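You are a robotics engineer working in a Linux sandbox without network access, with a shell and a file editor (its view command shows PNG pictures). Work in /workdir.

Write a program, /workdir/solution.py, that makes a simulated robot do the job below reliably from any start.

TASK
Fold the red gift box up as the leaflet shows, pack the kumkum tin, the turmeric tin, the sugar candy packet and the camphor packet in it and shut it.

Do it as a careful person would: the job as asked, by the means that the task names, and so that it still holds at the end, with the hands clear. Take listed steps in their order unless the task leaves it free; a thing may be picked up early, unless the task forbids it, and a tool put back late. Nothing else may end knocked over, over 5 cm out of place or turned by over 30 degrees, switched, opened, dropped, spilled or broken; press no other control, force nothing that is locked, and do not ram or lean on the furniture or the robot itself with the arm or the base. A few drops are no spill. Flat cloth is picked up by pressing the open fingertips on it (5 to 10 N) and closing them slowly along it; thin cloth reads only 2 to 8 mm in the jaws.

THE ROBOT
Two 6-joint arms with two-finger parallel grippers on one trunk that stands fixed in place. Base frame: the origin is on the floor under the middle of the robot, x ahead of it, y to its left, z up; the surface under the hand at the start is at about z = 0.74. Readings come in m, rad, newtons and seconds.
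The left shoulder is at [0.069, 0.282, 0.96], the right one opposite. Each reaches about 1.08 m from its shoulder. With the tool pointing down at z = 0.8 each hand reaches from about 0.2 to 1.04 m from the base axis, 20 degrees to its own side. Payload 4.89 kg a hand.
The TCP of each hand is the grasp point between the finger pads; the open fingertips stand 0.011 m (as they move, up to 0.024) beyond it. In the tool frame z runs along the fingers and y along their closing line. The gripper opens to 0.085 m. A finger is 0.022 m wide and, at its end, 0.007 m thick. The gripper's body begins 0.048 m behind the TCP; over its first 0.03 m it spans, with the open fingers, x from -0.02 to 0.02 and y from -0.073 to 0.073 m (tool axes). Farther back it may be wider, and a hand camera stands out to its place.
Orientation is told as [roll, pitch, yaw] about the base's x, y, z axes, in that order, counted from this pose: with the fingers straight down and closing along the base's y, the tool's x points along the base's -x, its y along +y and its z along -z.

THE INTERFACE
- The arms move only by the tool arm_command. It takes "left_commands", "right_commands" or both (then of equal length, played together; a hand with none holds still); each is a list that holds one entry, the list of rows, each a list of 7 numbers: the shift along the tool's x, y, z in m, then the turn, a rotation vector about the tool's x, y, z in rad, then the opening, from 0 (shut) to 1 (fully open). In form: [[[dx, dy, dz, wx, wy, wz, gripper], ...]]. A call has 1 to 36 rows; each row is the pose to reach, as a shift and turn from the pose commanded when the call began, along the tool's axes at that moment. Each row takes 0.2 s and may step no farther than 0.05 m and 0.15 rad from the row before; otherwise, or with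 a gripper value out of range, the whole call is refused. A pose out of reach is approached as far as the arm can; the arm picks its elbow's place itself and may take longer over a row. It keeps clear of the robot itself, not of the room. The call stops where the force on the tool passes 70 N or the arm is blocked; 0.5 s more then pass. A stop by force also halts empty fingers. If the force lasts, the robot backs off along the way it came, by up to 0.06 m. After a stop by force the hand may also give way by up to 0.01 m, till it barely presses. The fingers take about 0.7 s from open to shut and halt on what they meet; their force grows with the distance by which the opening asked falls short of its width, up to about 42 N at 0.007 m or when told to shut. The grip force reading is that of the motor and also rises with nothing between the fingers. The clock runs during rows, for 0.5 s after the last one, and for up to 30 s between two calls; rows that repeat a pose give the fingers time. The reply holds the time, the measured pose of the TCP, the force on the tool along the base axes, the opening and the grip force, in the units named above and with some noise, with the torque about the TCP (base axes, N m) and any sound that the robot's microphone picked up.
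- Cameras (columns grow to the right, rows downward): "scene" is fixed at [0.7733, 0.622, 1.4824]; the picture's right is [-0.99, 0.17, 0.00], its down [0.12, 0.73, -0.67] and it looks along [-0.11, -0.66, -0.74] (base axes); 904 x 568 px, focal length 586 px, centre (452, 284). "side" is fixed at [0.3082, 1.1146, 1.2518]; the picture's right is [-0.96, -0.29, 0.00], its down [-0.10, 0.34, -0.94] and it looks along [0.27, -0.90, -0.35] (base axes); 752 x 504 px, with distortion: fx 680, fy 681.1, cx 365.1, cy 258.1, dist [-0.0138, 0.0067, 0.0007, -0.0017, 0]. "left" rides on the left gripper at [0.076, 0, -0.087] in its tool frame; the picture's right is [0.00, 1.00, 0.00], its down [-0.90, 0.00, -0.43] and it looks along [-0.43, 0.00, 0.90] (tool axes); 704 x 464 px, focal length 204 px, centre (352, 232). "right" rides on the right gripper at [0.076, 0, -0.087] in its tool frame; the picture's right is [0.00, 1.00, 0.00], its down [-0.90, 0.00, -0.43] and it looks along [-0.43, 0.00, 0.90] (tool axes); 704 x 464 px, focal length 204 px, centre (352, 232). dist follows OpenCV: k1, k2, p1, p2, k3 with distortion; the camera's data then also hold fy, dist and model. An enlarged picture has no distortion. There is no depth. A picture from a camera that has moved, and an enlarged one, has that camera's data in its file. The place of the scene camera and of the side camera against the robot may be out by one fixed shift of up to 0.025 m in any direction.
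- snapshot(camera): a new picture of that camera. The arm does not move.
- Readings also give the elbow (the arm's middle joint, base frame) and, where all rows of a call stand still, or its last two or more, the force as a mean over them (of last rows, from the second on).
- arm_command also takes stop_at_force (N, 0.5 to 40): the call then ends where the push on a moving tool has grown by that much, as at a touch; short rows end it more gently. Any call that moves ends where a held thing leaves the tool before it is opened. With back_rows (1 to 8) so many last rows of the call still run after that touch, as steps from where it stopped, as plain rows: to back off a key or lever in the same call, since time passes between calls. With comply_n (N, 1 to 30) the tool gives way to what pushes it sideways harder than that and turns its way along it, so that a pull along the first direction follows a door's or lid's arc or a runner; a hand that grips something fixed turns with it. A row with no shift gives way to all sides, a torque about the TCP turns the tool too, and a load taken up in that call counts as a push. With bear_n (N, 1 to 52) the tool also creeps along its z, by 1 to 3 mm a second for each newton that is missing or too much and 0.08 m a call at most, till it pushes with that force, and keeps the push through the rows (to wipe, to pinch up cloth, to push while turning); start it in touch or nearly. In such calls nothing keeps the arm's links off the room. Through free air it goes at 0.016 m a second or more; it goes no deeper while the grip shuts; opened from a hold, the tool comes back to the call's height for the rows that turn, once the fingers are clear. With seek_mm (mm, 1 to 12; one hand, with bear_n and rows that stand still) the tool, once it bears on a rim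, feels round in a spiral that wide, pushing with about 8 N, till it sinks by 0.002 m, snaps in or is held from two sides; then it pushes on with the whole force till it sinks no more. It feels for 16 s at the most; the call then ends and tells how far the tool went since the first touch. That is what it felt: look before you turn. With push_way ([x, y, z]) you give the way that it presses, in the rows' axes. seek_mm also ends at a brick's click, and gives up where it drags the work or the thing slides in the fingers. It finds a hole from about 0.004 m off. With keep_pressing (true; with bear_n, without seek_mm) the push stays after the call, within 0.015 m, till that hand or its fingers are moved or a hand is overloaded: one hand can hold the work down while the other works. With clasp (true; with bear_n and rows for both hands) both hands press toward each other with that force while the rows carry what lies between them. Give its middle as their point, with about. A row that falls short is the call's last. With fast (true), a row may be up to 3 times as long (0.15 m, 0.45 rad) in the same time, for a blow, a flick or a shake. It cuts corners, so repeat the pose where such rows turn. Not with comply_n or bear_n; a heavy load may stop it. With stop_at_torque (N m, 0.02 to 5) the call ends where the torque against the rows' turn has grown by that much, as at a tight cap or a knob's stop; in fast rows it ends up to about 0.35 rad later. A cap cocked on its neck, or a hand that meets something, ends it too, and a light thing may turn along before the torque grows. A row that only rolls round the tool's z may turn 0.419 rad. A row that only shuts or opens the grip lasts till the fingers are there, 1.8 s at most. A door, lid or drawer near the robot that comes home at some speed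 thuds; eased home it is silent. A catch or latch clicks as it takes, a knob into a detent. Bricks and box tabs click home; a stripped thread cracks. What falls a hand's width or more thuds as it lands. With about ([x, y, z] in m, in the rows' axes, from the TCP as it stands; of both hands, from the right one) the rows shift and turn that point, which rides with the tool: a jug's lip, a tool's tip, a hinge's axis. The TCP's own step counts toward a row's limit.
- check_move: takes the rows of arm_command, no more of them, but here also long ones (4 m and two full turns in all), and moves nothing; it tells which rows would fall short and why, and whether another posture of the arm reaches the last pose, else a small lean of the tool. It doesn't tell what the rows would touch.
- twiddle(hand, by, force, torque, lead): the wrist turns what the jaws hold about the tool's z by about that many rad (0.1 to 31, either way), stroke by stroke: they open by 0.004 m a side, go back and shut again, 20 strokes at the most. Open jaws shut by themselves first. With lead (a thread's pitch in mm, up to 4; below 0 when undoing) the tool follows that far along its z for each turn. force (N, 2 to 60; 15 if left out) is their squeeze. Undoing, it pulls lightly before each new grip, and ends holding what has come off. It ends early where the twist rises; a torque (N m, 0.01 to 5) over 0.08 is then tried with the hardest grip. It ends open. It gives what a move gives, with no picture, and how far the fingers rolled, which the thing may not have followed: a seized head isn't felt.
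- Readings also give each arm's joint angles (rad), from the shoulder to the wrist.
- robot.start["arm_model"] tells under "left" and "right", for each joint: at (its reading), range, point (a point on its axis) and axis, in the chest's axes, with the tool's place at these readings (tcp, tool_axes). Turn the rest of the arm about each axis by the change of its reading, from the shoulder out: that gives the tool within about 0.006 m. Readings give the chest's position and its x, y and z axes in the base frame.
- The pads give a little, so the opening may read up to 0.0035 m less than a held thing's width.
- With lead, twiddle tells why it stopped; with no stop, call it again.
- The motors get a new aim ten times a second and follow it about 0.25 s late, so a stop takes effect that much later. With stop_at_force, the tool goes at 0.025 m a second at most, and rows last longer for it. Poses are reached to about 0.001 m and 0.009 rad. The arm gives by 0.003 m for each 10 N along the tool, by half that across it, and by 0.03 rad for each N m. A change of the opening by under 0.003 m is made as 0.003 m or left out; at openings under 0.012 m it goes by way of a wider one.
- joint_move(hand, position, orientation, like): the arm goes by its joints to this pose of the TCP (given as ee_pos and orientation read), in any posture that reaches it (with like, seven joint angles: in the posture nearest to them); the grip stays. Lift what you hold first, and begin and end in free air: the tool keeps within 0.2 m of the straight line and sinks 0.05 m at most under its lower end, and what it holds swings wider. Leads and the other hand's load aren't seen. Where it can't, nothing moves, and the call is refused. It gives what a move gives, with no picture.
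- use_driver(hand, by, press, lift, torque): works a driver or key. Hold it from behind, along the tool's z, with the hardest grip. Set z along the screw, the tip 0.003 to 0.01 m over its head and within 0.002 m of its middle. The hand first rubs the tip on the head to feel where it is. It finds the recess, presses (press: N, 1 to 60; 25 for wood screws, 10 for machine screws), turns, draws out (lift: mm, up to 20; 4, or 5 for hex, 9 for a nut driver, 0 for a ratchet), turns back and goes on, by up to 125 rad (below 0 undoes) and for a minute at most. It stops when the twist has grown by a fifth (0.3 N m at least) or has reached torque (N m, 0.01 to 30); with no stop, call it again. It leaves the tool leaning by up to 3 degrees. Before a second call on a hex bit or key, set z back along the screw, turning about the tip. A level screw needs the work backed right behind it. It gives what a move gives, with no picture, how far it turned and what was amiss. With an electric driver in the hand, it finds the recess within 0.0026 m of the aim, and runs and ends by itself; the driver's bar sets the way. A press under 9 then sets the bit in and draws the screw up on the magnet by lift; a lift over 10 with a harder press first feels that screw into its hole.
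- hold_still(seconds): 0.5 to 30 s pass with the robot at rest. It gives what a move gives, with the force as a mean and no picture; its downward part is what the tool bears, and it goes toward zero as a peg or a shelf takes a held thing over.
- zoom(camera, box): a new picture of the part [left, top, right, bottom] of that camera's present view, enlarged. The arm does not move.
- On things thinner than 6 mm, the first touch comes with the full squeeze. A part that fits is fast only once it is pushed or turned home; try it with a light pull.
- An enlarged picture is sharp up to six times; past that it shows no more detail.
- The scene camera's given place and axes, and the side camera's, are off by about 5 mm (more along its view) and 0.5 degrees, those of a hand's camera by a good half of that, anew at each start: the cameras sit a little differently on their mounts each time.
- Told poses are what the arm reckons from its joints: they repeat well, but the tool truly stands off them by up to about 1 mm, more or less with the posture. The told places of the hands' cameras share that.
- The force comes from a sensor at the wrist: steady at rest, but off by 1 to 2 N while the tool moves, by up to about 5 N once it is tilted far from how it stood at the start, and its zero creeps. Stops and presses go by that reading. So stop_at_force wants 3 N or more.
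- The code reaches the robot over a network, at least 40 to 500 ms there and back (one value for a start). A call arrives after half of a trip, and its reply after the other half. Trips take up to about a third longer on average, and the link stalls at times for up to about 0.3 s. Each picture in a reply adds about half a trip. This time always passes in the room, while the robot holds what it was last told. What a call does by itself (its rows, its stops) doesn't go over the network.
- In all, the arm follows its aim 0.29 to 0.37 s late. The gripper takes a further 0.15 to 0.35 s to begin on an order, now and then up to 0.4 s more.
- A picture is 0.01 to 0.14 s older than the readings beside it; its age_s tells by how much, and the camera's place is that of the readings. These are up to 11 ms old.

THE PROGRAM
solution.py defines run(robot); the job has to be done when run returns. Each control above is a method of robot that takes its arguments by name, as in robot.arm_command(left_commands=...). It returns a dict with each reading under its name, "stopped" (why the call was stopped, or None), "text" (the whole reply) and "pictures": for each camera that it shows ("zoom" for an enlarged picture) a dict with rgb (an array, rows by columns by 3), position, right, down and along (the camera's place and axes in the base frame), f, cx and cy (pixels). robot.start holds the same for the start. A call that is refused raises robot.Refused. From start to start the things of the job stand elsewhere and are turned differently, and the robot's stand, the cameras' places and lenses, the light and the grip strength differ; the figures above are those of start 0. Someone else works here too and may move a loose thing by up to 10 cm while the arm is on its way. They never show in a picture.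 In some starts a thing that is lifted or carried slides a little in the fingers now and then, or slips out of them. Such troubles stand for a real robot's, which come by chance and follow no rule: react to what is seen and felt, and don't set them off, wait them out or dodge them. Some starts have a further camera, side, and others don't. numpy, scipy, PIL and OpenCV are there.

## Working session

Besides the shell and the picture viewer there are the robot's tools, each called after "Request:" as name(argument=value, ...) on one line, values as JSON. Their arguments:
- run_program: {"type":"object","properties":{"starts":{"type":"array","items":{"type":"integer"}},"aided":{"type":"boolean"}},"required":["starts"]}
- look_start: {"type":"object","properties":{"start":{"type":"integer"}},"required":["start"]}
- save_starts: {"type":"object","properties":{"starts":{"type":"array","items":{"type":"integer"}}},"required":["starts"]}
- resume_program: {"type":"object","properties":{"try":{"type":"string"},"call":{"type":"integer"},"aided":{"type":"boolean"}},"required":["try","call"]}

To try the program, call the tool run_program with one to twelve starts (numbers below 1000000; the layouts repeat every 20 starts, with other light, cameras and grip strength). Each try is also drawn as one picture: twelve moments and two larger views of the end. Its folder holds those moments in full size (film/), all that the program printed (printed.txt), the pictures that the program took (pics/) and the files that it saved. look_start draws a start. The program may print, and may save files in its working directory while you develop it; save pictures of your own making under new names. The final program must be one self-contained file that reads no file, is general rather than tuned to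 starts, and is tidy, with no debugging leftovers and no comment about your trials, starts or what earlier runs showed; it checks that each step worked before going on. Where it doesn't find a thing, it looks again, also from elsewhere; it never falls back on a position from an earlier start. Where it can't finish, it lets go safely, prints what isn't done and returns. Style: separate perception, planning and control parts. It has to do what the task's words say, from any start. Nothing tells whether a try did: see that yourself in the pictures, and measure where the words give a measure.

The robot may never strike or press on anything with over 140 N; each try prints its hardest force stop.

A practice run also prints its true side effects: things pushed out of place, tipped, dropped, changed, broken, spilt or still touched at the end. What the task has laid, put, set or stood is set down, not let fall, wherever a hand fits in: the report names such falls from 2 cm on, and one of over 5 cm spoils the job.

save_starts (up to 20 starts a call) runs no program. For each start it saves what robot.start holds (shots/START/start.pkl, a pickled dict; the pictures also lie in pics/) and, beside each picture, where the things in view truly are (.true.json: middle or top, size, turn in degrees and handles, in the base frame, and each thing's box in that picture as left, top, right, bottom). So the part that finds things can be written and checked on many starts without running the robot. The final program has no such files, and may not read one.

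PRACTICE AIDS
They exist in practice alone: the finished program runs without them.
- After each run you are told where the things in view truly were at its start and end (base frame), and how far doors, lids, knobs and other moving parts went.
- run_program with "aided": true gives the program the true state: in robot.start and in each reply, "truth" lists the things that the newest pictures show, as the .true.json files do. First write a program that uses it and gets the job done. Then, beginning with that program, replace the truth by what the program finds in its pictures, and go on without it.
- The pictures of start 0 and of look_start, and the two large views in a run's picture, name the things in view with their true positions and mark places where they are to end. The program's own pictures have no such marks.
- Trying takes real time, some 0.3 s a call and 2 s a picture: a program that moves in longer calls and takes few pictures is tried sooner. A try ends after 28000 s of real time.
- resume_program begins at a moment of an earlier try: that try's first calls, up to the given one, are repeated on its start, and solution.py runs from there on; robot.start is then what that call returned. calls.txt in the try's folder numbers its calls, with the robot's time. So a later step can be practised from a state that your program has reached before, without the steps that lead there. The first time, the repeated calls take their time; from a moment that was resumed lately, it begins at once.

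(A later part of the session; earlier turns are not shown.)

Request:
run_program(starts=[700004,31405,88126,250007,999008,4713,60214,123455,777000,55512,90909,31419])

```text
start 700004: the program ran to its end; ended at 634 s after 362 calls; force stops 0; side effects: none; picture: runs/072_start700004/film.png
truly, at the start (base frame, m): red gift box middle [0.469, 0.005, 0.741], turned -150.0 degrees; kumkum tin middle [0.441, 0.202, 0.752], turned 140.0 degrees; red gift box inside top [0.471, 0.002, 0.743], turned -150.0 degrees; turmeric tin middle [0.637, 0.31, 0.752], turned -128.0 degrees; sugar candy packet middle [0.407, -0.306, 0.752], turned 128.0 degrees; camphor packet middle [0.528, -0.343, 0.751], turned -78.0 degrees; red gift box tuck flap middle [0.592, -0.207, 0.741], turned to -0.0 degrees (shut 90.0, open 0.0); red gift box right lid wing middle [0.465, -0.191, 0.741], turned to 0.0 degrees (shut 90.0, open 0.0); red gift box lid middle [0.553, -0.139, 0.741], turned to -0.0 degrees (shut 90.0, open 0.0); red gift box left inner wall middle [0.627, 0.096, 0.741], turned to 0.0 degrees (shut 90.0, open 0.0); red gift box left front ear middle [0.527, 0.134, 0.741], turned to -0.0 degrees (shut 90.0, open 0.0); red gift box left wall top middle [0.601, 0.081, 0.741], turned to 0.0 degrees (shut 90.0, open 0.0); red gift box left lid wing middle [0.641, -0.089, 0.741], turned to 0.0 degrees (shut 90.0, open 0.0); red gift box right back ear middle [0.411, -0.124, 0.741], turned to 0.0 degrees (shut 90.0, open 0.0); red gift box back wall middle [0.511, -0.068, 0.741], turned to -0.0 degrees (shut 90.0, open 0.0); red gift box left outer wall middle [0.574, 0.066, 0.741], turned to -0.0 degrees (shut 90.0, open 0.0)
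truly, at the end (base frame, m): red gift box middle [0.531, -0.001, 0.741], turned -90.0 degrees; kumkum tin middle [0.507, 0.004, 0.755], turned -178.0 degrees; red gift box inside top [0.535, -0.001, 0.743], turned -90.0 degrees; turmeric tin middle [0.553, 0.004, 0.755], turned -123.0 degrees; sugar candy packet middle [0.528, -0.052, 0.755], turned -180.0 degrees; camphor packet middle [0.527, 0.056, 0.754], turned -2.0 degrees; red gift box right wall top middle [0.531, -0.092, 0.797], turned to 88.7 degrees (shut 90.0, open 0.0); red gift box left wall top middle [0.532, 0.089, 0.796], turned to 90.5 degrees (shut 90.0, open 0.0); red gift box right front ear middle [0.499, -0.091, 0.768], turned to 89.5 degrees (shut 90.0, open 0.0); red gift box left front ear middle [0.5, 0.089, 0.768], turned to 89.5 degrees (shut 90.0, open 0.0); red gift box right outer wall middle [0.531, -0.095, 0.769], turned to 89.5 degrees (shut 90.0, open 0.0); red gift box right lid wing middle [0.531, -0.083, 0.775], turned to 90.3 degrees (shut 90.0, open 0.0); red gift box left outer wall middle [0.532, 0.092, 0.769], turned to 89.5 degrees (shut 90.0, open 0.0); red gift box left lid wing middle [0.532, 0.08, 0.775], turned to 91.0 degrees (shut 90.0, open 0.0); red gift box right inner wall middle [0.531, -0.088, 0.77], turned to 90.5 degrees (shut 90.0, open 0.0); red gift box left inner wall middle [0.532, 0.085, 0.769], turned to 88.8 degrees (shut 90.0, open 0.0)
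truly, parts that move: red gift box tuck flap turns from 90 (shut) to 0 (open) degrees: -0 at the start, -0 to 103 on the way, 89.6 at the end; red gift box right lid wing turns from 90 (shut) to 0 (open) degrees: 0 at the start, 0 to 158.5 on the way, 90.3 at the end; red gift box lid turns from 90 (shut) to 0 (open) degrees: -0 at the start, -8.5 to 90 on the way, 90 at the end; red gift box left inner wall turns from 90 (shut) to 0 (open) degrees: 0 at the start, 0 to 108.8 on the way, 88.8 at the end; red gift box left front ear turns from 90 (shut) to 0 (open) degrees: -0 at the start, -71 to 154.1 on the way, 89.5 at the end; red gift box left wall top turns from 90 (shut) to 0 (open) degrees: 0 at the start, 0 to 99.2 on the way, 90.5 at the end; red gift box left lid wing turns from 90 (shut) to 0 (open) degrees: 0 at the start, 0 to 160.1 on the way, 91 at the end; red gift box right back ear turns from 90 (shut) to 0 (open) degrees: 0 at the start, -70.4 to 155.7 on the way, 89.5 at the end
The box is folded, packed and shut.

start 31405: the program ran to its end; ended at 704 s after 352 calls; force stops 0; side effects: none; picture: runs/072_start31405/film.png
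truly, at the start (base frame, m): red gift box middle [0.674, 0.045, 0.741], turned -173.0 degrees; kumkum tin middle [0.708, 0.222, 0.752], turned -51.0 degrees; red gift box inside top [0.675, 0.041, 0.743], turned -173.0 degrees; turmeric tin middle [0.556, 0.198, 0.752], turned -109.0 degrees; sugar candy packet middle [0.548, -0.395, 0.752], turned -117.0 degrees; camphor packet middle [0.63, -0.441, 0.751], turned -81.0 degrees; red gift box tuck flap middle [0.702, -0.198, 0.741], turned to -0.0 degrees (shut 90.0, open 0.0); red gift box front wall middle [0.665, 0.128, 0.741], turned to 0.0 degrees (shut 90.0, open 0.0); red gift box right lid wing middle [0.592, -0.133, 0.741], turned to 0.0 degrees (shut 90.0, open 0.0); red gift box right front ear middle [0.551, 0.114, 0.741], turned to -0.0 degrees (shut 90.0, open 0.0); red gift box left front ear middle [0.779, 0.14, 0.741], turned to -0.0 degrees (shut 90.0, open 0.0); red gift box lid middle [0.693, -0.12, 0.741], turned to -0.0 degrees (shut 90.0, open 0.0); red gift box right outer wall middle [0.554, 0.031, 0.741], turned to -0.0 degrees (shut 90.0, open 0.0); red gift box left outer wall middle [0.794, 0.059, 0.741], turned to -0.0 degrees (shut 90.0, open 0.0); red gift box right wall top middle [0.523, 0.028, 0.741], turned to -0.0 degrees (shut 90.0, open 0.0); red gift box back wall middle [0.684, -0.038, 0.741], turned to -0.0 degrees (shut 90.0, open 0.0)
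truly, at the end (base frame, m): red gift box middle [0.571, 0.001, 0.741], turned -89.0 degrees; kumkum tin middle [0.549, 0.006, 0.755], turned -23.0 degrees; red gift box inside top [0.575, 0.001, 0.743], turned -89.0 degrees; turmeric tin middle [0.596, 0.006, 0.755], turned -79.0 degrees; sugar candy packet middle [0.569, -0.051, 0.755], turned -179.0 degrees; camphor packet middle [0.563, 0.058, 0.754], turned 2.0 degrees; red gift box right wall top middle [0.572, -0.089, 0.797], turned to 89.1 degrees (shut 90.0, open 0.0); red gift box left wall top middle [0.569, 0.091, 0.796], turned to 92.8 degrees (shut 90.0, open 0.0); red gift box right front ear middle [0.54, -0.09, 0.768], turned to 89.5 degrees (shut 90.0, open 0.0); red gift box left front ear middle [0.537, 0.09, 0.768], turned to 89.5 degrees (shut 90.0, open 0.0); red gift box right outer wall middle [0.572, -0.093, 0.769], turned to 89.5 degrees (shut 90.0, open 0.0); red gift box left outer wall middle [0.569, 0.094, 0.769], turned to 89.5 degrees (shut 90.0, open 0.0); red gift box right lid wing middle [0.572, -0.082, 0.775], turned to 89.0 degrees (shut 90.0, open 0.0); red gift box left lid wing middle [0.569, 0.083, 0.775], turned to 89.2 degrees (shut 90.0, open 0.0); red gift box right inner wall middle [0.572, -0.086, 0.77], turned to 90.2 degrees (shut 90.0, open 0.0); red gift box left inner wall middle [0.569, 0.087, 0.769], turned to 86.5 degrees (shut 90.0, open 0.0)
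truly, parts that move: red gift box tuck flap turns from 90 (shut) to 0 (open) degrees: -0 at the start, -0 to 102.6 on the way, 89.2 at the end; red gift box front wall turns from 90 (shut) to 0 (open) degrees: 0 at the start, -0.3 to 158.1 on the way, 89.3 at the end; red gift box right lid wing turns from 90 (shut) to 0 (open) degrees: 0 at the start, 0 to 155.9 on the way, 89 at the end; red gift box right front ear turns from 90 (shut) to 0 (open) degrees: -0 at the start, -69.5 to 156 on the way, 89.5 at the end; red gift box left front ear turns from 90 (shut) to 0 (open) degrees: -0 at the start, -69.5 to 158.5 on the way, 89.5 at the end; red gift box lid turns from 90 (shut) to 0 (open) degrees: -0 at the start, -8.2 to 90.3 on the way, 90.3 at the end; red gift box right outer wall turns from 90 (shut) to 0 (open) degrees: -0 at the start, -0 to 90.4 on the way, 89.5 at the end; red gift box left outer wall turns from 90 (shut) to 0 (open) degrees: -0 at the start, -0.2 to 90.5 on the way, 89.5 at the end
The box is folded, packed and shut.

start 88126: the program ran to its end; ended at 682 s after 339 calls; force stops 0; side effects: none; picture: runs/072_start88126/film.png
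truly, at the start (base frame, m): red gift box middle [0.587, 0.009, 0.741], turned -66.0 degrees; kumkum tin middle [0.641, 0.236, 0.752], turned 110.0 degrees; red gift box inside top [0.59, 0.01, 0.743], turned -66.0 degrees; turmeric tin middle [0.717, 0.255, 0.752], turned 84.0 degrees; sugar candy packet middle [0.558, -0.338, 0.752], turned 21.0 degrees; camphor packet middle [0.706, -0.316, 0.751], turned 95.0 degrees; red gift box right front ear middle [0.557, -0.13, 0.741], turned to -0.0 degrees (shut 90.0, open 0.0); red gift box left back ear middle [0.617, 0.147, 0.741], turned to 0.0 degrees (shut 90.0, open 0.0); red gift box left lid wing middle [0.699, 0.169, 0.741], turned to 0.0 degrees (shut 90.0, open 0.0); red gift box right inner wall middle [0.66, -0.158, 0.741], turned to 0.0 degrees (shut 90.0, open 0.0); red gift box right wall top middle [0.647, -0.131, 0.741], turned to 0.0 degrees (shut 90.0, open 0.0); red gift box right outer wall middle [0.635, -0.102, 0.741], turned to -0.0 degrees (shut 90.0, open 0.0); red gift box left wall top middle [0.526, 0.148, 0.741], turned to 0.0 degrees (shut 90.0, open 0.0); red gift box left inner wall middle [0.514, 0.175, 0.741], turned to 0.0 degrees (shut 90.0, open 0.0); red gift box left outer wall middle [0.538, 0.119, 0.741], turned to -0.0 degrees (shut 90.0, open 0.0); red gift box front wall middle [0.51, -0.025, 0.741], turned to 0.0 degrees (shut 90.0, open 0.0)
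truly, at the end (base frame, m): red gift box middle [0.567, 0.039, 0.741], turned -90.0 degrees; kumkum tin middle [0.544, 0.044, 0.755], turned 128.0 degrees; red gift box inside top [0.571, 0.039, 0.743], turned -90.0 degrees; turmeric tin middle [0.59, 0.045, 0.755], turned 101.0 degrees; sugar candy packet middle [0.564, -0.01, 0.755], turned 0.0 degrees; camphor packet middle [0.563, 0.094, 0.754], turned -179.0 degrees; red gift box right wall top middle [0.567, -0.052, 0.796], turned to 91.0 degrees (shut 90.0, open 0.0); red gift box left wall top middle [0.567, 0.129, 0.797], turned to 88.7 degrees (shut 90.0, open 0.0); red gift box right front ear middle [0.535, -0.052, 0.768], turned to 89.5 degrees (shut 90.0, open 0.0); red gift box left front ear middle [0.535, 0.129, 0.768], turned to 89.5 degrees (shut 90.0, open 0.0); red gift box right outer wall middle [0.567, -0.055, 0.769], turned to 89.5 degrees (shut 90.0, open 0.0); red gift box left outer wall middle [0.567, 0.132, 0.769], turned to 89.5 degrees (shut 90.0, open 0.0); red gift box right lid wing middle [0.567, -0.043, 0.775], turned to 91.7 degrees (shut 90.0, open 0.0); red gift box left lid wing middle [0.567, 0.121, 0.775], turned to 89.5 degrees (shut 90.0, open 0.0); red gift box right inner wall middle [0.567, -0.048, 0.769], turned to 88.3 degrees (shut 90.0, open 0.0); red gift box left inner wall middle [0.567, 0.125, 0.77], turned to 90.5 degrees (shut 90.0, open 0.0)
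truly, parts that move: red gift box right front ear turns from 90 (shut) to 0 (open) degrees: -0 at the start, -68.8 to 156.6 on the way, 89.5 at the end; red gift box left back ear turns from 90 (shut) to 0 (open) degrees: 0 at the start, -70.9 to 157 on the way, 89.5 at the end; red gift box left lid wing turns from 90 (shut) to 0 (open) degrees: 0 at the start, 0 to 156.1 on the way, 89.5 at the end; red gift box right inner wall turns from 90 (shut) to 0 (open) degrees: 0 at the start, 0 to 108.7 on the way, 88.3 at the end; red gift box right wall top turns from 90 (shut) to 0 (open) degrees: 0 at the start, 0 to 99.1 on the way, 91 at the end; red gift box right outer wall turns from 90 (shut) to 0 (open) degrees: -0 at the start, -0 to 90.4 on the way, 89.5 at the end; red gift box left wall top turns from 90 (shut) to 0 (open) degrees: 0 at the start, 0 to 99.1 on the way, 88.7 at the end; red gift box left inner wall turns from 90 (shut) to 0 (open) degrees: 0 at the start, 0 to 109.2 on the way, 90.5 at the end
The box is folded, packed and shut.

start 250007: the program ran to its end; ended at 126 s after 73 calls; force stops 0; side effects: none; picture: runs/072_start250007/film.png
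truly, at the start (base frame, m): red gift box middle [0.515, -0.124, 0.741], turned -135.0 degrees; kumkum tin middle [0.736, 0.232, 0.752], turned 122.0 degrees; red gift box inside top [0.518, -0.127, 0.743], turned -135.0 degrees; turmeric tin middle [0.658, 0.36, 0.752], turned 105.0 degrees; sugar candy packet middle [0.523, -0.383, 0.752], turned 142.0 degrees; camphor packet middle [0.624, -0.425, 0.751], turned 100.0 degrees; red gift box left front ear middle [0.538, 0.016, 0.741], turned to -0.0 degrees (shut 90.0, open 0.0); red gift box tuck flap middle [0.687, -0.298, 0.741], turned to -0.0 degrees (shut 90.0, open 0.0); red gift box right lid wing middle [0.56, -0.315, 0.741], turned to 0.0 degrees (shut 90.0, open 0.0); red gift box left inner wall middle [0.644, 0.004, 0.741], turned to 0.0 degrees (shut 90.0, open 0.0); red gift box left wall top middle [0.623, -0.017, 0.741], turned to 0.0 degrees (shut 90.0, open 0.0); red gift box left outer wall middle [0.601, -0.039, 0.741], turned to -0.0 degrees (shut 90.0, open 0.0); red gift box lid middle [0.632, -0.242, 0.741], turned to -0.0 degrees (shut 90.0, open 0.0); red gift box front wall middle [0.456, -0.064, 0.741], turned to 0.0 degrees (shut 90.0, open 0.0); red gift box right back ear middle [0.491, -0.263, 0.741], turned to 0.0 degrees (shut 90.0, open 0.0); red gift box back wall middle [0.574, -0.184, 0.741], turned to -0.0 degrees (shut 90.0, open 0.0)
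truly, at the end (base frame, m): red gift box middle [0.515, -0.124, 0.741], turned -135.0 degrees; kumkum tin middle [0.736, 0.232, 0.752], turned 122.0 degrees; red gift box inside top [0.518, -0.127, 0.743], turned -135.0 degrees; turmeric tin middle [0.658, 0.36, 0.752], turned 105.0 degrees; sugar candy packet middle [0.523, -0.383, 0.752], turned 142.0 degrees; camphor packet middle [0.624, -0.425, 0.751], turned 100.0 degrees; red gift box left inner wall middle [0.644, 0.004, 0.741], turned to 0.0 degrees (shut 90.0, open 0.0); red gift box right inner wall middle [0.385, -0.252, 0.741], turned to 0.0 degrees (shut 90.0, open 0.0); red gift box right wall top middle [0.407, -0.23, 0.741], turned to 0.0 degrees (shut 90.0, open 0.0); red gift box left wall top middle [0.623, -0.017, 0.741], turned to 0.0 degrees (shut 90.0, open 0.0); red gift box right outer wall middle [0.429, -0.209, 0.741], turned to -0.0 degrees (shut 90.0, open 0.0); red gift box left outer wall middle [0.601, -0.039, 0.741], turned to -0.0 degrees (shut 90.0, open 0.0); red gift box right front ear middle [0.375, -0.145, 0.741], turned to -0.0 degrees (shut 90.0, open 0.0); red gift box left front ear middle [0.538, 0.016, 0.741], turned to -0.0 degrees (shut 90.0, open 0.0); red gift box right back ear middle [0.491, -0.263, 0.741], turned to 0.0 degrees (shut 90.0, open 0.0); red gift box left back ear middle [0.655, -0.102, 0.741], turned to 0.0 degrees (shut 90.0, open 0.0)
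truly, parts that move: red gift box left front ear turns from 90 (shut) to 0 (open) degrees: -0 at the start, -0 to -0 on the way, -0 at the end; red gift box tuck flap turns from 90 (shut) to 0 (open) degrees: -0 at the start, -0 to -0 on the way, -0 at the end; red gift box right lid wing turns from 90 (shut) to 0 (open) degrees: 0 at the start, 0 to 0 on the way, 0 at the end; red gift box left inner wall turns from 90 (shut) to 0 (open) degrees: 0 at the start, 0 to 0 on the way, 0 at the end; red gift box left wall top turns from 90 (shut) to 0 (open) degrees: 0 at the start, 0 to 0 on the way, 0 at the end; red gift box left outer wall turns from 90 (shut) to 0 (open) degrees: -0 at the start, -0 to -0 on the way, -0 at the end; red gift box lid turns from 90 (shut) to 0 (open) degrees: -0 at the start, -0 to -0 on the way, -0 at the end; red gift box front wall turns from 90 (shut) to 0 (open) degrees: 0 at the start, 0 to 0 on the way, 0 at the end
Trying to find the things: not everything is seen.
Trying to find the things: not everything is seen.
Trying to find the things: not everything is seen.
Trying to find the things: not everything is seen.
Not done: find the things; lay the blank out; fold the front wall; fold the back wall; move the box off the edge; fold the right ears; fold the left ears; fold and lock the left side; fold and lock the right side; fold the left wing; fold the right wing; pack the sugar candy packet; pack the camphor packet; pack the turmeric tin; pack the kumkum tin; make room for wings and flap; fold the flap; shut the lid.

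start 999008: the program ran to its end; ended at 662 s after 346 calls; force stops 0; side effects: none; picture: runs/072_start999008/film.png
truly, at the start (base frame, m): red gift box middle [0.673, 0.044, 0.741], turned -105.0 degrees; kumkum tin middle [0.829, 0.307, 0.752], turned -103.0 degrees; red gift box inside top [0.677, 0.043, 0.743], turned -105.0 degrees; turmeric tin middle [0.65, 0.378, 0.752], turned 56.0 degrees; sugar candy packet middle [0.759, -0.269, 0.752], turned 164.0 degrees; camphor packet middle [0.803, -0.172, 0.751], turned 57.0 degrees; red gift box right inner wall middle [0.625, -0.131, 0.741], turned to 0.0 degrees (shut 90.0, open 0.0); red gift box left front ear middle [0.624, 0.177, 0.741], turned to -0.0 degrees (shut 90.0, open 0.0); red gift box right wall top middle [0.633, -0.102, 0.741], turned to 0.0 degrees (shut 90.0, open 0.0); red gift box right front ear middle [0.563, -0.044, 0.741], turned to -0.0 degrees (shut 90.0, open 0.0); red gift box right outer wall middle [0.641, -0.072, 0.741], turned to -0.0 degrees (shut 90.0, open 0.0); red gift box left inner wall middle [0.722, 0.22, 0.741], turned to 0.0 degrees (shut 90.0, open 0.0); red gift box left wall top middle [0.714, 0.191, 0.741], turned to 0.0 degrees (shut 90.0, open 0.0); red gift box left outer wall middle [0.705, 0.161, 0.741], turned to -0.0 degrees (shut 90.0, open 0.0); red gift box right back ear middle [0.722, -0.088, 0.741], turned to 0.0 degrees (shut 90.0, open 0.0); red gift box front wall middle [0.593, 0.067, 0.741], turned to 0.0 degrees (shut 90.0, open 0.0)
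truly, at the end (base frame, m): red gift box middle [0.569, 0.037, 0.741], turned -90.0 degrees; kumkum tin middle [0.545, 0.043, 0.755], turned -87.0 degrees; red gift box inside top [0.573, 0.037, 0.743], turned -90.0 degrees; turmeric tin middle [0.594, 0.044, 0.755], turned 62.0 degrees; sugar candy packet middle [0.565, -0.013, 0.755], turned 180.0 degrees; camphor packet middle [0.562, 0.095, 0.754], turned 0.0 degrees; red gift box right wall top middle [0.569, -0.053, 0.797], turned to 86.3 degrees (shut 90.0, open 0.0); red gift box left wall top middle [0.568, 0.128, 0.796], turned to 93.4 degrees (shut 90.0, open 0.0); red gift box right front ear middle [0.537, -0.053, 0.768], turned to 89.5 degrees (shut 90.0, open 0.0); red gift box left front ear middle [0.536, 0.127, 0.768], turned to 89.5 degrees (shut 90.0, open 0.0); red gift box right outer wall middle [0.569, -0.056, 0.769], turned to 89.5 degrees (shut 90.0, open 0.0); red gift box right lid wing middle [0.569, -0.044, 0.776], turned to 90.6 degrees (shut 90.0, open 0.0); red gift box left outer wall middle [0.568, 0.131, 0.769], turned to 89.5 degrees (shut 90.0, open 0.0); red gift box left lid wing middle [0.568, 0.12, 0.776], turned to 89.2 degrees (shut 90.0, open 0.0); red gift box right inner wall middle [0.569, -0.049, 0.77], turned to 92.9 degrees (shut 90.0, open 0.0); red gift box left inner wall middle [0.568, 0.124, 0.769], turned to 85.9 degrees (shut 90.0, open 0.0)
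truly, parts that move: red gift box right inner wall turns from 90 (shut) to 0 (open) degrees: 0 at the start, 0 to 109.8 on the way, 92.9 at the end; red gift box left front ear turns from 90 (shut) to 0 (open) degrees: -0 at the start, -69.1 to 157.3 on the way, 89.5 at the end; red gift box right wall top turns from 90 (shut) to 0 (open) degrees: 0 at the start, 0 to 98.8 on the way, 86.3 at the end; red gift box right front ear turns from 90 (shut) to 0 (open) degrees: -0 at the start, -69.1 to 159.1 on the way, 89.5 at the end; red gift box right outer wall turns from 90 (shut) to 0 (open) degrees: -0 at the start, -0.1 to 90.4 on the way, 89.5 at the end; red gift box left inner wall turns from 90 (shut) to 0 (open) degrees: 0 at the start, 0 to 110.3 on the way, 85.9 at the end; red gift box left wall top turns from 90 (shut) to 0 (open) degrees: 0 at the start, 0 to 99 on the way, 93.4 at the end; red gift box left outer wall turns from 90 (shut) to 0 (open) degrees: -0 at the start, -0.1 to 90.4 on the way, 89.5 at the end
The box is folded, packed and shut.

start 4713: the program ran to its end; ended at 840 s after 377 calls; force stops 0; side effects: none; picture: runs/072_start4713/film.png
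truly, at the start (base frame, m): red gift box middle [0.538, 0.118, 0.741], turned -161.0 degrees; kumkum tin middle [0.475, 0.274, 0.752], turned -17.0 degrees; red gift box inside top [0.539, 0.114, 0.743], turned -161.0 degrees; turmeric tin middle [0.572, 0.322, 0.752], turned -70.0 degrees; sugar candy packet middle [0.722, -0.313, 0.752], turned 34.0 degrees; camphor packet middle [0.738, -0.204, 0.751], turned 64.0 degrees; red gift box left front ear middle [0.619, 0.234, 0.741], turned to -0.0 degrees (shut 90.0, open 0.0); red gift box left inner wall middle [0.71, 0.178, 0.741], turned to 0.0 degrees (shut 90.0, open 0.0); red gift box left wall top middle [0.682, 0.168, 0.741], turned to 0.0 degrees (shut 90.0, open 0.0); red gift box left outer wall middle [0.652, 0.158, 0.741], turned to -0.0 degrees (shut 90.0, open 0.0); red gift box tuck flap middle [0.618, -0.113, 0.741], turned to -0.0 degrees (shut 90.0, open 0.0); red gift box right lid wing middle [0.497, -0.074, 0.741], turned to 0.0 degrees (shut 90.0, open 0.0); red gift box lid middle [0.593, -0.039, 0.741], turned to -0.0 degrees (shut 90.0, open 0.0); red gift box front wall middle [0.511, 0.197, 0.741], turned to 0.0 degrees (shut 90.0, open 0.0); red gift box left back ear middle [0.674, 0.078, 0.741], turned to 0.0 degrees (shut 90.0, open 0.0); red gift box right back ear middle [0.457, 0.002, 0.741], turned to 0.0 degrees (shut 90.0, open 0.0)
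truly, at the end (base frame, m): red gift box middle [0.535, 0.036, 0.741], turned -90.0 degrees; kumkum tin middle [0.513, 0.041, 0.755], turned -1.0 degrees; red gift box inside top [0.539, 0.036, 0.743], turned -90.0 degrees; turmeric tin middle [0.558, 0.041, 0.755], turned -60.0 degrees; sugar candy packet middle [0.534, -0.014, 0.755], turned 5.0 degrees; camphor packet middle [0.529, 0.092, 0.754], turned 0.0 degrees; red gift box right wall top middle [0.535, -0.054, 0.796], turned to 91.2 degrees (shut 90.0, open 0.0); red gift box left wall top middle [0.534, 0.126, 0.796], turned to 93.5 degrees (shut 90.0, open 0.0); red gift box right front ear middle [0.503, -0.054, 0.768], turned to 89.5 degrees (shut 90.0, open 0.0); red gift box left front ear middle [0.502, 0.126, 0.768], turned to 89.5 degrees (shut 90.0, open 0.0); red gift box left outer wall middle [0.534, 0.129, 0.769], turned to 89.5 degrees (shut 90.0, open 0.0); red gift box right outer wall middle [0.535, -0.058, 0.769], turned to 89.5 degrees (shut 90.0, open 0.0); red gift box left lid wing middle [0.534, 0.117, 0.775], turned to 91.3 degrees (shut 90.0, open 0.0); red gift box right lid wing middle [0.535, -0.045, 0.775], turned to 91.9 degrees (shut 90.0, open 0.0); red gift box right inner wall middle [0.535, -0.051, 0.769], turned to 88.1 degrees (shut 90.0, open 0.0); red gift box left inner wall middle [0.534, 0.122, 0.769], turned to 85.8 degrees (shut 90.0, open 0.0)
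truly, parts that move: red gift box left front ear turns from 90 (shut) to 0 (open) degrees: -0 at the start, -70.9 to 156.8 on the way, 89.5 at the end; red gift box left inner wall turns from 90 (shut) to 0 (open) degrees: 0 at the start, 0 to 109.8 on the way, 85.8 at the end; red gift box left wall top turns from 90 (shut) to 0 (open) degrees: 0 at the start, 0 to 99 on the way, 93.5 at the end; red gift box left outer wall turns from 90 (shut) to 0 (open) degrees: -0 at the start, -0.2 to 90.4 on the way, 89.5 at the end; red gift box tuck flap turns from 90 (shut) to 0 (open) degrees: -0 at the start, -0 to 104.9 on the way, 89.4 at the end; red gift box right lid wing turns from 90 (shut) to 0 (open) degrees: 0 at the start, 0 to 159.4 on the way, 91.9 at the end; red gift box lid turns from 90 (shut) to 0 (open) degrees: -0 at the start, -8.8 to 90.1 on the way, 90.1 at the end; red gift box front wall turns from 90 (shut) to 0 (open) degrees: 0 at the start, 0 to 158.6 on the way, 89.5 at the end
The box is folded, packed and shut.

start 60214: the program ran to its end; ended at 805 s after 386 calls; force stops 0; side effects: none; picture: runs/072_start60214/film.png
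truly, at the start (base frame, m): red gift box middle [0.729, -0.042, 0.741], turned 20.0 degrees; kumkum tin middle [0.661, 0.29, 0.752], turned 125.0 degrees; red gift box inside top [0.727, -0.039, 0.743], turned 20.0 degrees; turmeric tin middle [0.776, 0.315, 0.752], turned 101.0 degrees; sugar candy packet middle [0.547, -0.241, 0.752], turned -17.0 degrees; camphor packet middle [0.788, -0.197, 0.751], turned 111.0 degrees; red gift box left front ear middle [0.649, -0.159, 0.741], turned to -0.0 degrees (shut 90.0, open 0.0); red gift box left lid wing middle [0.576, 0.081, 0.741], turned to 0.0 degrees (shut 90.0, open 0.0); red gift box front wall middle [0.757, -0.121, 0.741], turned to 0.0 degrees (shut 90.0, open 0.0); red gift box tuck flap middle [0.646, 0.188, 0.741], turned to -0.0 degrees (shut 90.0, open 0.0); red gift box lid middle [0.672, 0.114, 0.741], turned to -0.0 degrees (shut 90.0, open 0.0); red gift box left back ear middle [0.593, -0.004, 0.741], turned to 0.0 degrees (shut 90.0, open 0.0); red gift box left outer wall middle [0.615, -0.083, 0.741], turned to -0.0 degrees (shut 90.0, open 0.0); red gift box left wall top middle [0.586, -0.094, 0.741], turned to 0.0 degrees (shut 90.0, open 0.0); red gift box right front ear middle [0.865, -0.081, 0.741], turned to -0.0 degrees (shut 90.0, open 0.0); red gift box back wall middle [0.7, 0.037, 0.741], turned to -0.0 degrees (shut 90.0, open 0.0)
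truly, at the end (base frame, m): red gift box middle [0.573, -0.006, 0.741], turned -91.0 degrees; kumkum tin middle [0.551, 0.0, 0.755], turned 154.0 degrees; red gift box inside top [0.577, -0.006, 0.743], turned -91.0 degrees; turmeric tin middle [0.597, -0.001, 0.755], turned 101.0 degrees; sugar candy packet middle [0.569, -0.057, 0.755], turned -2.0 degrees; camphor packet middle [0.568, 0.049, 0.754], turned 2.0 degrees; red gift box right wall top middle [0.572, -0.096, 0.797], turned to 86.7 degrees (shut 90.0, open 0.0); red gift box left wall top middle [0.574, 0.084, 0.797], turned to 88.3 degrees (shut 90.0, open 0.0); red gift box right front ear middle [0.54, -0.096, 0.768], turned to 89.5 degrees (shut 90.0, open 0.0); red gift box left front ear middle [0.542, 0.085, 0.768], turned to 89.5 degrees (shut 90.0, open 0.0); red gift box right outer wall middle [0.572, -0.099, 0.769], turned to 89.5 degrees (shut 90.0, open 0.0); red gift box left outer wall middle [0.574, 0.088, 0.769], turned to 89.5 degrees (shut 90.0, open 0.0); red gift box right lid wing middle [0.572, -0.087, 0.775], turned to 91.2 degrees (shut 90.0, open 0.0); red gift box left lid wing middle [0.574, 0.075, 0.775], turned to 91.7 degrees (shut 90.0, open 0.0); red gift box right inner wall middle [0.572, -0.092, 0.77], turned to 92.5 degrees (shut 90.0, open 0.0); red gift box left inner wall middle [0.574, 0.08, 0.77], turned to 91.0 degrees (shut 90.0, open 0.0)
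truly, parts that move: red gift box left front ear turns from 90 (shut) to 0 (open) degrees: -0 at the start, -62.1 to 157.6 on the way, 89.5 at the end; red gift box left lid wing turns from 90 (shut) to 0 (open) degrees: 0 at the start, 0 to 159.4 on the way, 91.7 at the end; red gift box front wall turns from 90 (shut) to 0 (open) degrees: 0 at the start, 0 to 155.8 on the way, 89.3 at the end; red gift box tuck flap turns from 90 (shut) to 0 (open) degrees: -0 at the start, -0 to 106 on the way, 89.5 at the end; red gift box lid turns from 90 (shut) to 0 (open) degrees: -0 at the start, -7.8 to 90.1 on the way, 90.1 at the end; red gift box left back ear turns from 90 (shut) to 0 (open) degrees: 0 at the start, -69.4 to 154.2 on the way, 89.5 at the end; red gift box left outer wall turns from 90 (shut) to 0 (open) degrees: -0 at the start, -0.2 to 90.4 on the way, 89.5 at the end; red gift box left wall top turns from 90 (shut) to 0 (open) degrees: 0 at the start, 0 to 99.2 on the way, 88.3 at the end
Trying to pack the kumkum tin: stopped in row 6 (left hand): the held thing left the tool; the commanded pose is now the measured one.
The box is folded, packed and shut.

start 123455: the program ran to its end; ended at 672 s after 348 calls; force stops 0; side effects: none; picture: runs/072_start123455/film.png
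truly, at the start (base frame, m): red gift box middle [0.702, 0.04, 0.741], turned -54.0 degrees; kumkum tin middle [0.559, 0.298, 0.752], turned -15.0 degrees; red gift box inside top [0.705, 0.042, 0.743], turned -54.0 degrees; turmeric tin middle [0.781, 0.326, 0.752], turned -21.0 degrees; sugar candy packet middle [0.696, -0.355, 0.752], turned 157.0 degrees; camphor packet middle [0.543, -0.178, 0.751], turned 25.0 degrees; red gift box right front ear middle [0.701, -0.102, 0.741], turned to -0.0 degrees (shut 90.0, open 0.0); red gift box right inner wall middle [0.808, -0.109, 0.741], turned to 0.0 degrees (shut 90.0, open 0.0); red gift box right wall top middle [0.79, -0.084, 0.741], turned to 0.0 degrees (shut 90.0, open 0.0); red gift box right outer wall middle [0.772, -0.059, 0.741], turned to -0.0 degrees (shut 90.0, open 0.0); red gift box front wall middle [0.634, -0.009, 0.741], turned to 0.0 degrees (shut 90.0, open 0.0); red gift box left inner wall middle [0.596, 0.188, 0.741], turned to 0.0 degrees (shut 90.0, open 0.0); red gift box left wall top middle [0.613, 0.163, 0.741], turned to 0.0 degrees (shut 90.0, open 0.0); red gift box left outer wall middle [0.631, 0.138, 0.741], turned to -0.0 degrees (shut 90.0, open 0.0); red gift box left front ear middle [0.568, 0.085, 0.741], turned to -0.0 degrees (shut 90.0, open 0.0); red gift box right back ear middle [0.836, -0.006, 0.741], turned to 0.0 degrees (shut 90.0, open 0.0)
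truly, at the end (base frame, m): red gift box middle [0.571, -0.002, 0.741], turned -89.0 degrees; kumkum tin middle [0.547, 0.003, 0.755], turned 0.0 degrees; red gift box inside top [0.575, -0.002, 0.743], turned -89.0 degrees; turmeric tin middle [0.596, 0.003, 0.755], turned -16.0 degrees; sugar candy packet middle [0.571, -0.053, 0.755], turned -179.0 degrees; camphor packet middle [0.565, 0.053, 0.754], turned 2.0 degrees; red gift box right wall top middle [0.573, -0.092, 0.797], turned to 82.3 degrees (shut 90.0, open 0.0); red gift box left wall top middle [0.57, 0.088, 0.797], turned to 84.3 degrees (shut 90.0, open 0.0); red gift box right front ear middle [0.541, -0.093, 0.768], turned to 89.5 degrees (shut 90.0, open 0.0); red gift box left front ear middle [0.538, 0.088, 0.768], turned to 89.5 degrees (shut 90.0, open 0.0); red gift box right outer wall middle [0.573, -0.096, 0.769], turned to 89.5 degrees (shut 90.0, open 0.0); red gift box left outer wall middle [0.57, 0.091, 0.769], turned to 89.5 degrees (shut 90.0, open 0.0); red gift box right lid wing middle [0.572, -0.084, 0.775], turned to 90.0 degrees (shut 90.0, open 0.0); red gift box left lid wing middle [0.57, 0.08, 0.775], turned to 90.1 degrees (shut 90.0, open 0.0); red gift box right inner wall middle [0.572, -0.088, 0.77], turned to 96.9 degrees (shut 90.0, open 0.0); red gift box left inner wall middle [0.57, 0.084, 0.77], turned to 94.9 degrees (shut 90.0, open 0.0)
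truly, parts that move: red gift box right front ear turns from 90 (shut) to 0 (open) degrees: -0 at the start, -69.4 to 157.9 on the way, 89.5 at the end; red gift box right inner wall turns from 90 (shut) to 0 (open) degrees: 0 at the start, 0 to 109.9 on the way, 96.9 at the end; red gift box right wall top turns from 90 (shut) to 0 (open) degrees: 0 at the start, 0 to 99.2 on the way, 82.3 at the end; red gift box right outer wall turns from 90 (shut) to 0 (open) degrees: -0 at the start, -0 to 90.4 on the way, 89.5 at the end; red gift box front wall turns from 90 (shut) to 0 (open) degrees: 0 at the start, 0 to 158.1 on the way, 89.3 at the end; red gift box left inner wall turns from 90 (shut) to 0 (open) degrees: 0 at the start, 0 to 109.9 on the way, 94.9 at the end; red gift box left wall top turns from 90 (shut) to 0 (open) degrees: 0 at the start, 0 to 99.1 on the way, 84.3 at the end; red gift box left outer wall turns from 90 (shut) to 0 (open) degrees: -0 at the start, -0.2 to 90.4 on the way, 89.5 at the end
The box is folded, packed and shut.

start 777000: the program ran to its end; ended at 636 s after 368 calls; force stops 0; side effects: none; picture: runs/072_start777000/film.png
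truly, at the start (base frame, m): red gift box middle [0.721, 0.127, 0.741], turned 147.0 degrees; kumkum tin middle [0.549, 0.358, 0.752], turned -55.0 degrees; red gift box inside top [0.718, 0.124, 0.743], turned 147.0 degrees; turmeric tin middle [0.774, 0.337, 0.752], turned -82.0 degrees; sugar candy packet middle [0.494, -0.334, 0.752], turned 161.0 degrees; camphor packet middle [0.541, -0.21, 0.751], turned -175.0 degrees; red gift box tuck flap middle [0.588, -0.08, 0.741], turned to -0.0 degrees (shut 90.0, open 0.0); red gift box lid middle [0.631, -0.013, 0.741], turned to -0.0 degrees (shut 90.0, open 0.0); red gift box right lid wing middle [0.544, 0.041, 0.741], turned to 0.0 degrees (shut 90.0, open 0.0); red gift box left lid wing middle [0.716, -0.069, 0.741], turned to 0.0 degrees (shut 90.0, open 0.0); red gift box right inner wall middle [0.567, 0.225, 0.741], turned to 0.0 degrees (shut 90.0, open 0.0); red gift box right wall top middle [0.593, 0.209, 0.741], turned to 0.0 degrees (shut 90.0, open 0.0); red gift box right outer wall middle [0.619, 0.192, 0.741], turned to -0.0 degrees (shut 90.0, open 0.0); red gift box back wall middle [0.675, 0.056, 0.741], turned to -0.0 degrees (shut 90.0, open 0.0); red gift box right back ear middle [0.579, 0.119, 0.741], turned to 0.0 degrees (shut 90.0, open 0.0); red gift box right front ear middle [0.669, 0.258, 0.741], turned to -0.0 degrees (shut 90.0, open 0.0)
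truly, at the end (base frame, m): red gift box middle [0.522, 0.034, 0.741], turned -88.0 degrees; kumkum tin middle [0.5, 0.038, 0.755], turned -51.0 degrees; red gift box inside top [0.526, 0.034, 0.743], turned -88.0 degrees; turmeric tin middle [0.546, 0.039, 0.755], turned -77.0 degrees; sugar candy packet middle [0.52, -0.015, 0.755], turned -176.0 degrees; camphor packet middle [0.513, 0.089, 0.754], turned -176.0 degrees; red gift box left wall top middle [0.519, 0.124, 0.796], turned to 91.0 degrees (shut 90.0, open 0.0); red gift box right wall top middle [0.524, -0.056, 0.797], turned to 89.1 degrees (shut 90.0, open 0.0); red gift box left front ear middle [0.487, 0.123, 0.768], turned to 89.5 degrees (shut 90.0, open 0.0); red gift box right front ear middle [0.492, -0.057, 0.768], turned to 89.5 degrees (shut 90.0, open 0.0); red gift box left outer wall middle [0.519, 0.127, 0.769], turned to 89.5 degrees (shut 90.0, open 0.0); red gift box right outer wall middle [0.524, -0.06, 0.769], turned to 89.5 degrees (shut 90.0, open 0.0); red gift box left lid wing middle [0.519, 0.116, 0.775], turned to 90.0 degrees (shut 90.0, open 0.0); red gift box right lid wing middle [0.524, -0.048, 0.775], turned to 89.6 degrees (shut 90.0, open 0.0); red gift box left inner wall middle [0.519, 0.12, 0.769], turned to 88.2 degrees (shut 90.0, open 0.0); red gift box right inner wall middle [0.524, -0.053, 0.77], turned to 90.1 degrees (shut 90.0, open 0.0)
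truly, parts that move: red gift box tuck flap turns from 90 (shut) to 0 (open) degrees: -0 at the start, -0 to 102.2 on the way, 89.5 at the end; red gift box lid turns from 90 (shut) to 0 (open) degrees: -0 at the start, -8.9 to 90.1 on the way, 90.1 at the end; red gift box right lid wing turns from 90 (shut) to 0 (open) degrees: 0 at the start, 0 to 157.7 on the way, 89.6 at the end; red gift box left lid wing turns from 90 (shut) to 0 (open) degrees: 0 at the start, 0 to 158.2 on the way, 90 at the end; red gift box right inner wall turns from 90 (shut) to 0 (open) degrees: 0 at the start, 0 to 109 on the way, 90.1 at the end; red gift box right wall top turns from 90 (shut) to 0 (open) degrees: 0 at the start, 0 to 99 on the way, 89.1 at the end; red gift box right outer wall turns from 90 (shut) to 0 (open) degrees: -0 at the start, -0 to 90.4 on the way, 89.5 at the end; red gift box back wall turns from 90 (shut) to 0 (open) degrees: -0 at the start, -0 to 160.3 on the way, 91 at the end
The box is folded, packed and shut.

start 55512: the program ran to its end; ended at 672 s after 384 calls; force stops 0; side effects: none; picture: runs/072_start55512/film.png
truly, at the start (base frame, m): red gift box middle [0.714, 0.034, 0.741], turned 64.0 degrees; kumkum tin middle [0.961, 0.237, 0.752], turned -112.0 degrees; red gift box inside top [0.71, 0.035, 0.743], turned 64.0 degrees; turmeric tin middle [0.683, 0.284, 0.752], turned -8.0 degrees; sugar candy packet middle [0.879, -0.391, 0.752], turned -152.0 degrees; camphor packet middle [0.653, -0.37, 0.751], turned 19.0 degrees; red gift box right back ear middle [0.69, 0.173, 0.741], turned to 0.0 degrees (shut 90.0, open 0.0); red gift box right lid wing middle [0.608, 0.199, 0.741], turned to 0.0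 degrees (shut 90.0, open 0.0); red gift box right outer wall middle [0.767, 0.142, 0.741], turned to -0.0 degrees (shut 90.0, open 0.0); red gift box right wall top middle [0.781, 0.17, 0.741], turned to 0.0 degrees (shut 90.0, open 0.0); red gift box right inner wall middle [0.794, 0.197, 0.741], turned to 0.0 degrees (shut 90.0, open 0.0); red gift box back wall middle [0.638, 0.071, 0.741], turned to -0.0 degrees (shut 90.0, open 0.0); red gift box lid middle [0.564, 0.107, 0.741], turned to -0.0 degrees (shut 90.0, open 0.0); red gift box left inner wall middle [0.633, -0.13, 0.741], turned to 0.0 degrees (shut 90.0, open 0.0); red gift box right front ear middle [0.838, 0.1, 0.741], turned to -0.0 degrees (shut 90.0, open 0.0); red gift box tuck flap middle [0.494, 0.142, 0.741], turned to -0.0 degrees (shut 90.0, open 0.0)
truly, at the end (base frame, m): red gift box middle [0.621, -0.002, 0.741], turned -90.0 degrees; kumkum tin middle [0.596, 0.004, 0.755], turned -100.0 degrees; red gift box inside top [0.625, -0.002, 0.743], turned -90.0 degrees; turmeric tin middle [0.646, 0.004, 0.755], turned 8.0 degrees; sugar candy packet middle [0.616, -0.053, 0.755], turned 179.0 degrees; camphor packet middle [0.616, 0.053, 0.754], turned 0.0 degrees; red gift box right wall top middle [0.621, -0.092, 0.796], turned to 92.8 degrees (shut 90.0, open 0.0); red gift box left wall top middle [0.621, 0.088, 0.797], turned to 86.7 degrees (shut 90.0, open 0.0); red gift box right front ear middle [0.589, -0.092, 0.768], turned to 89.5 degrees (shut 90.0, open 0.0); red gift box left front ear middle [0.589, 0.088, 0.768], turned to 89.5 degrees (shut 90.0, open 0.0); red gift box right outer wall middle [0.621, -0.096, 0.769], turned to 89.5 degrees (shut 90.0, open 0.0);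 red gift box left outer wall middle [0.621, 0.091, 0.769], turned to 89.5 degrees (shut 90.0, open 0.0); red gift box right lid wing middle [0.621, -0.085, 0.775], turned to 88.8 degrees (shut 90.0, open 0.0); red gift box left lid wing middle [0.621, 0.08, 0.775], turned to 89.2 degrees (shut 90.0, open 0.0); red gift box left inner wall middle [0.621, 0.084, 0.77], turned to 92.5 degrees (shut 90.0, open 0.0); red gift box right inner wall middle [0.621, -0.089, 0.769], turned to 86.4 degrees (shut 90.0, open 0.0)
truly, parts that move: red gift box right back ear turns from 90 (shut) to 0 (open) degrees: 0 at the start, -70.1 to 154.7 on the way, 89.5 at the end; red gift box right lid wing turns from 90 (shut) to 0 (open) degrees: 0 at the start, 0 to 155.6 on the way, 88.8 at the end; red gift box right outer wall turns from 90 (shut) to 0 (open) degrees: -0 at the start, -0 to 90.4 on the way, 89.5 at the end; red gift box right wall top turns from 90 (shut) to 0 (open) degrees: 0 at the start, 0 to 98.8 on the way, 92.8 at the end; red gift box right inner wall turns from 90 (shut) to 0 (open) degrees: 0 at the start, 0 to 109.3 on the way, 86.4 at the end; red gift box back wall turns from 90 (shut) to 0 (open) degrees: -0 at the start, -0 to 160 on the way, 91 at the end; red gift box lid turns from 90 (shut) to 0 (open) degrees: -0 at the start, -9.7 to 90.2 on the way, 90.2 at the end; red gift box left inner wall turns from 90 (shut) to 0 (open) degrees: 0 at the start, 0 to 110.2 on the way, 92.5 at the end
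Trying to pack the turmeric tin: stopped in row 9 (left hand): the held thing left the tool; the commanded pose is now the measured one.
The box is folded, packed and shut.

start 90909: the program ran to its end; ended at 740 s after 404 calls; force stops 0; side effects: none; picture: runs/072_start90909/film.png
truly, at the start (base frame, m): red gift box middle [0.628, 0.026, 0.741], turned 122.0 degrees; kumkum tin middle [0.527, 0.471, 0.752], turned 159.0 degrees; red gift box inside top [0.625, 0.024, 0.743], turned 122.0 degrees; turmeric tin middle [0.779, 0.201, 0.752], turned -133.0 degrees; sugar candy packet middle [0.461, -0.217, 0.752], turned 33.0 degrees; camphor packet middle [0.743, -0.274, 0.751], turned 173.0 degrees; red gift box right front ear middle [0.637, 0.167, 0.741], turned to -0.0 degrees (shut 90.0, open 0.0); red gift box right inner wall middle [0.531, 0.18, 0.741], turned to 0.0 degrees (shut 90.0, open 0.0); red gift box right wall top middle [0.547, 0.154, 0.741], turned to 0.0 degrees (shut 90.0, open 0.0); red gift box right outer wall middle [0.564, 0.128, 0.741], turned to -0.0 degrees (shut 90.0, open 0.0); red gift box front wall middle [0.699, 0.071, 0.741], turned to 0.0 degrees (shut 90.0, open 0.0); red gift box right back ear middle [0.497, 0.078, 0.741], turned to 0.0 degrees (shut 90.0, open 0.0); red gift box left back ear middle [0.62, -0.115, 0.741], turned to 0.0 degrees (shut 90.0, open 0.0); red gift box left inner wall middle [0.726, -0.128, 0.741], turned to 0.0 degrees (shut 90.0, open 0.0); red gift box left lid wing middle [0.542, -0.15, 0.741], turned to 0.0 degrees (shut 90.0, open 0.0); red gift box left wall top middle [0.71, -0.102, 0.741], turned to 0.0 degrees (shut 90.0, open 0.0)
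truly, at the end (base frame, m): red gift box middle [0.534, 0.035, 0.741], turned -91.0 degrees; kumkum tin middle [0.51, 0.04, 0.755], turned 157.0 degrees; red gift box inside top [0.538, 0.035, 0.743], turned -91.0 degrees; turmeric tin middle [0.558, 0.04, 0.755], turned -103.0 degrees; sugar candy packet middle [0.532, -0.016, 0.755], turned -1.0 degrees; camphor packet middle [0.529, 0.09, 0.754], turned 179.0 degrees; red gift box left wall top middle [0.536, 0.126, 0.797], turned to 88.1 degrees (shut 90.0, open 0.0); red gift box right wall top middle [0.533, -0.055, 0.796], turned to 92.4 degrees (shut 90.0, open 0.0); red gift box right front ear middle [0.501, -0.054, 0.768], turned to 89.5 degrees (shut 90.0, open 0.0); red gift box left front ear middle [0.504, 0.126, 0.768], turned to 89.5 degrees (shut 90.0, open 0.0); red gift box right outer wall middle [0.533, -0.058, 0.769], turned to 89.5 degrees (shut 90.0, open 0.0); red gift box left outer wall middle [0.536, 0.129, 0.769], turned to 89.5 degrees (shut 90.0, open 0.0); red gift box right lid wing middle [0.533, -0.047, 0.775], turned to 89.6 degrees (shut 90.0, open 0.0); red gift box left lid wing middle [0.535, 0.117, 0.775], turned to 91.0 degrees (shut 90.0, open 0.0); red gift box left inner wall middle [0.535, 0.122, 0.77], turned to 91.1 degrees (shut 90.0, open 0.0); red gift box right inner wall middle [0.533, -0.051, 0.769], turned to 86.9 degrees (shut 90.0, open 0.0)
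truly, parts that move: red gift box right front ear turns from 90 (shut) to 0 (open) degrees: -0 at the start, -71 to 157.5 on the way, 89.5 at the end; red gift box right inner wall turns from 90 (shut) to 0 (open) degrees: 0 at the start, 0 to 109.6 on the way, 86.9 at the end; red gift box right wall top turns from 90 (shut) to 0 (open) degrees: 0 at the start, 0 to 99.1 on the way, 92.4 at the end; red gift box right outer wall turns from 90 (shut) to 0 (open) degrees: -0 at the start, -0 to 90.4 on the way, 89.5 at the end; red gift box front wall turns from 90 (shut) to 0 (open) degrees: 0 at the start, 0 to 158.6 on the way, 89.3 at the end; red gift box right back ear turns from 90 (shut) to 0 (open) degrees: 0 at the start, -69.2 to 154.6 on the way, 89.5 at the end; red gift box left back ear turns from 90 (shut) to 0 (open) degrees: 0 at the start, -69.2 to 155.8 on the way, 89.5 at the end; red gift box left inner wall turns from 90 (shut) to 0 (open) degrees: 0 at the start, 0 to 110.5 on the way, 91.1 at the end
The box is folded, packed and shut.

start 31419: the program ran to its end; ended at 739 s after 339 calls; force stops 0; side effects: none; picture: runs/072_start31419/film.png
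truly, at the start (base frame, m): red gift box middle [0.545, -0.045, 0.741], turned -82.0 degrees; kumkum tin middle [0.494, 0.258, 0.752], turned -173.0 degrees; red gift box inside top [0.549, -0.044, 0.743], turned -82.0 degrees; turmeric tin middle [0.793, 0.18, 0.752], turned -133.0 degrees; sugar candy packet middle [0.529, -0.378, 0.752], turned -49.0 degrees; camphor packet middle [0.72, -0.213, 0.751], turned 140.0 degrees; red gift box left inner wall middle [0.52, 0.135, 0.741], turned to 0.0 degrees (shut 90.0, open 0.0); red gift box left lid wing middle [0.697, 0.08, 0.741], turned to 0.0 degrees (shut 90.0, open 0.0); red gift box right inner wall middle [0.571, -0.225, 0.741], turned to 0.0 degrees (shut 90.0, open 0.0); red gift box right wall top middle [0.567, -0.195, 0.741], turned to 0.0 degrees (shut 90.0, open 0.0); red gift box right front ear middle [0.48, -0.17, 0.741], turned to -0.0 degrees (shut 90.0, open 0.0); red gift box left back ear middle [0.611, 0.08, 0.741], turned to 0.0 degrees (shut 90.0, open 0.0); red gift box right outer wall middle [0.562, -0.165, 0.741], turned to -0.0 degrees (shut 90.0, open 0.0); red gift box left wall top middle [0.524, 0.105, 0.741], turned to 0.0 degrees (shut 90.0, open 0.0); red gift box left outer wall middle [0.528, 0.075, 0.741], turned to -0.0 degrees (shut 90.0, open 0.0); red gift box right back ear middle [0.643, -0.147, 0.741], turned to 0.0 degrees (shut 90.0, open 0.0)
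truly, at the end (base frame, m): red gift box middle [0.523, -0.001, 0.741], turned -89.0 degrees; kumkum tin middle [0.501, 0.004, 0.755], turned -141.0 degrees; red gift box inside top [0.527, -0.001, 0.743], turned -89.0 degrees; turmeric tin middle [0.548, 0.006, 0.755], turned -111.0 degrees; sugar candy packet middle [0.519, -0.052, 0.755], turned 0.0 degrees; camphor packet middle [0.513, 0.057, 0.754], turned -178.0 degrees; red gift box right wall top middle [0.524, -0.091, 0.796], turned to 90.6 degrees (shut 90.0, open 0.0); red gift box left wall top middle [0.521, 0.089, 0.796], turned to 90.8 degrees (shut 90.0, open 0.0); red gift box right front ear middle [0.492, -0.092, 0.768], turned to 89.5 degrees (shut 90.0, open 0.0); red gift box left front ear middle [0.489, 0.089, 0.768], turned to 89.5 degrees (shut 90.0, open 0.0); red gift box right outer wall middle [0.524, -0.094, 0.769], turned to 89.5 degrees (shut 90.0, open 0.0); red gift box left outer wall middle [0.521, 0.093, 0.769], turned to 89.5 degrees (shut 90.0, open 0.0); red gift box right lid wing middle [0.524, -0.083, 0.775], turned to 90.8 degrees (shut 90.0, open 0.0); red gift box left lid wing middle [0.521, 0.081, 0.775], turned to 91.7 degrees (shut 90.0, open 0.0); red gift box right inner wall middle [0.524, -0.087, 0.769], turned to 88.7 degrees (shut 90.0, open 0.0); red gift box left inner wall middle [0.521, 0.086, 0.769], turned to 88.5 degrees (shut 90.0, open 0.0)
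truly, parts that move: red gift box left inner wall turns from 90 (shut) to 0 (open) degrees: 0 at the start, 0 to 109.9 on the way, 88.5 at the end; red gift box left lid wing turns from 90 (shut) to 0 (open) degrees: 0 at the start, 0 to 158.9 on the way, 91.7 at the end; red gift box right inner wall turns from 90 (shut) to 0 (open) degrees: 0 at the start, 0 to 110 on the way, 88.7 at the end; red gift box right wall top turns from 90 (shut) to 0 (open) degrees: 0 at the start, 0 to 99 on the way, 90.6 at the end; red gift box right front ear turns from 90 (shut) to 0 (open) degrees: -0 at the start, -69.2 to 155.9 on the way, 89.5 at the end; red gift box left back ear turns from 90 (shut) to 0 (open) degrees: 0 at the start, -69.7 to 154.3 on the way, 89.5 at the end; red gift box right outer wall turns from 90 (shut) to 0 (open) degrees: -0 at the start, -0 to 90.4 on the way, 89.5 at the end; red gift box left wall top turns from 90 (shut) to 0 (open) degrees: 0 at the start, 0 to 99 on the way, 90.8 at the end
The box is folded, packed and shut.
```

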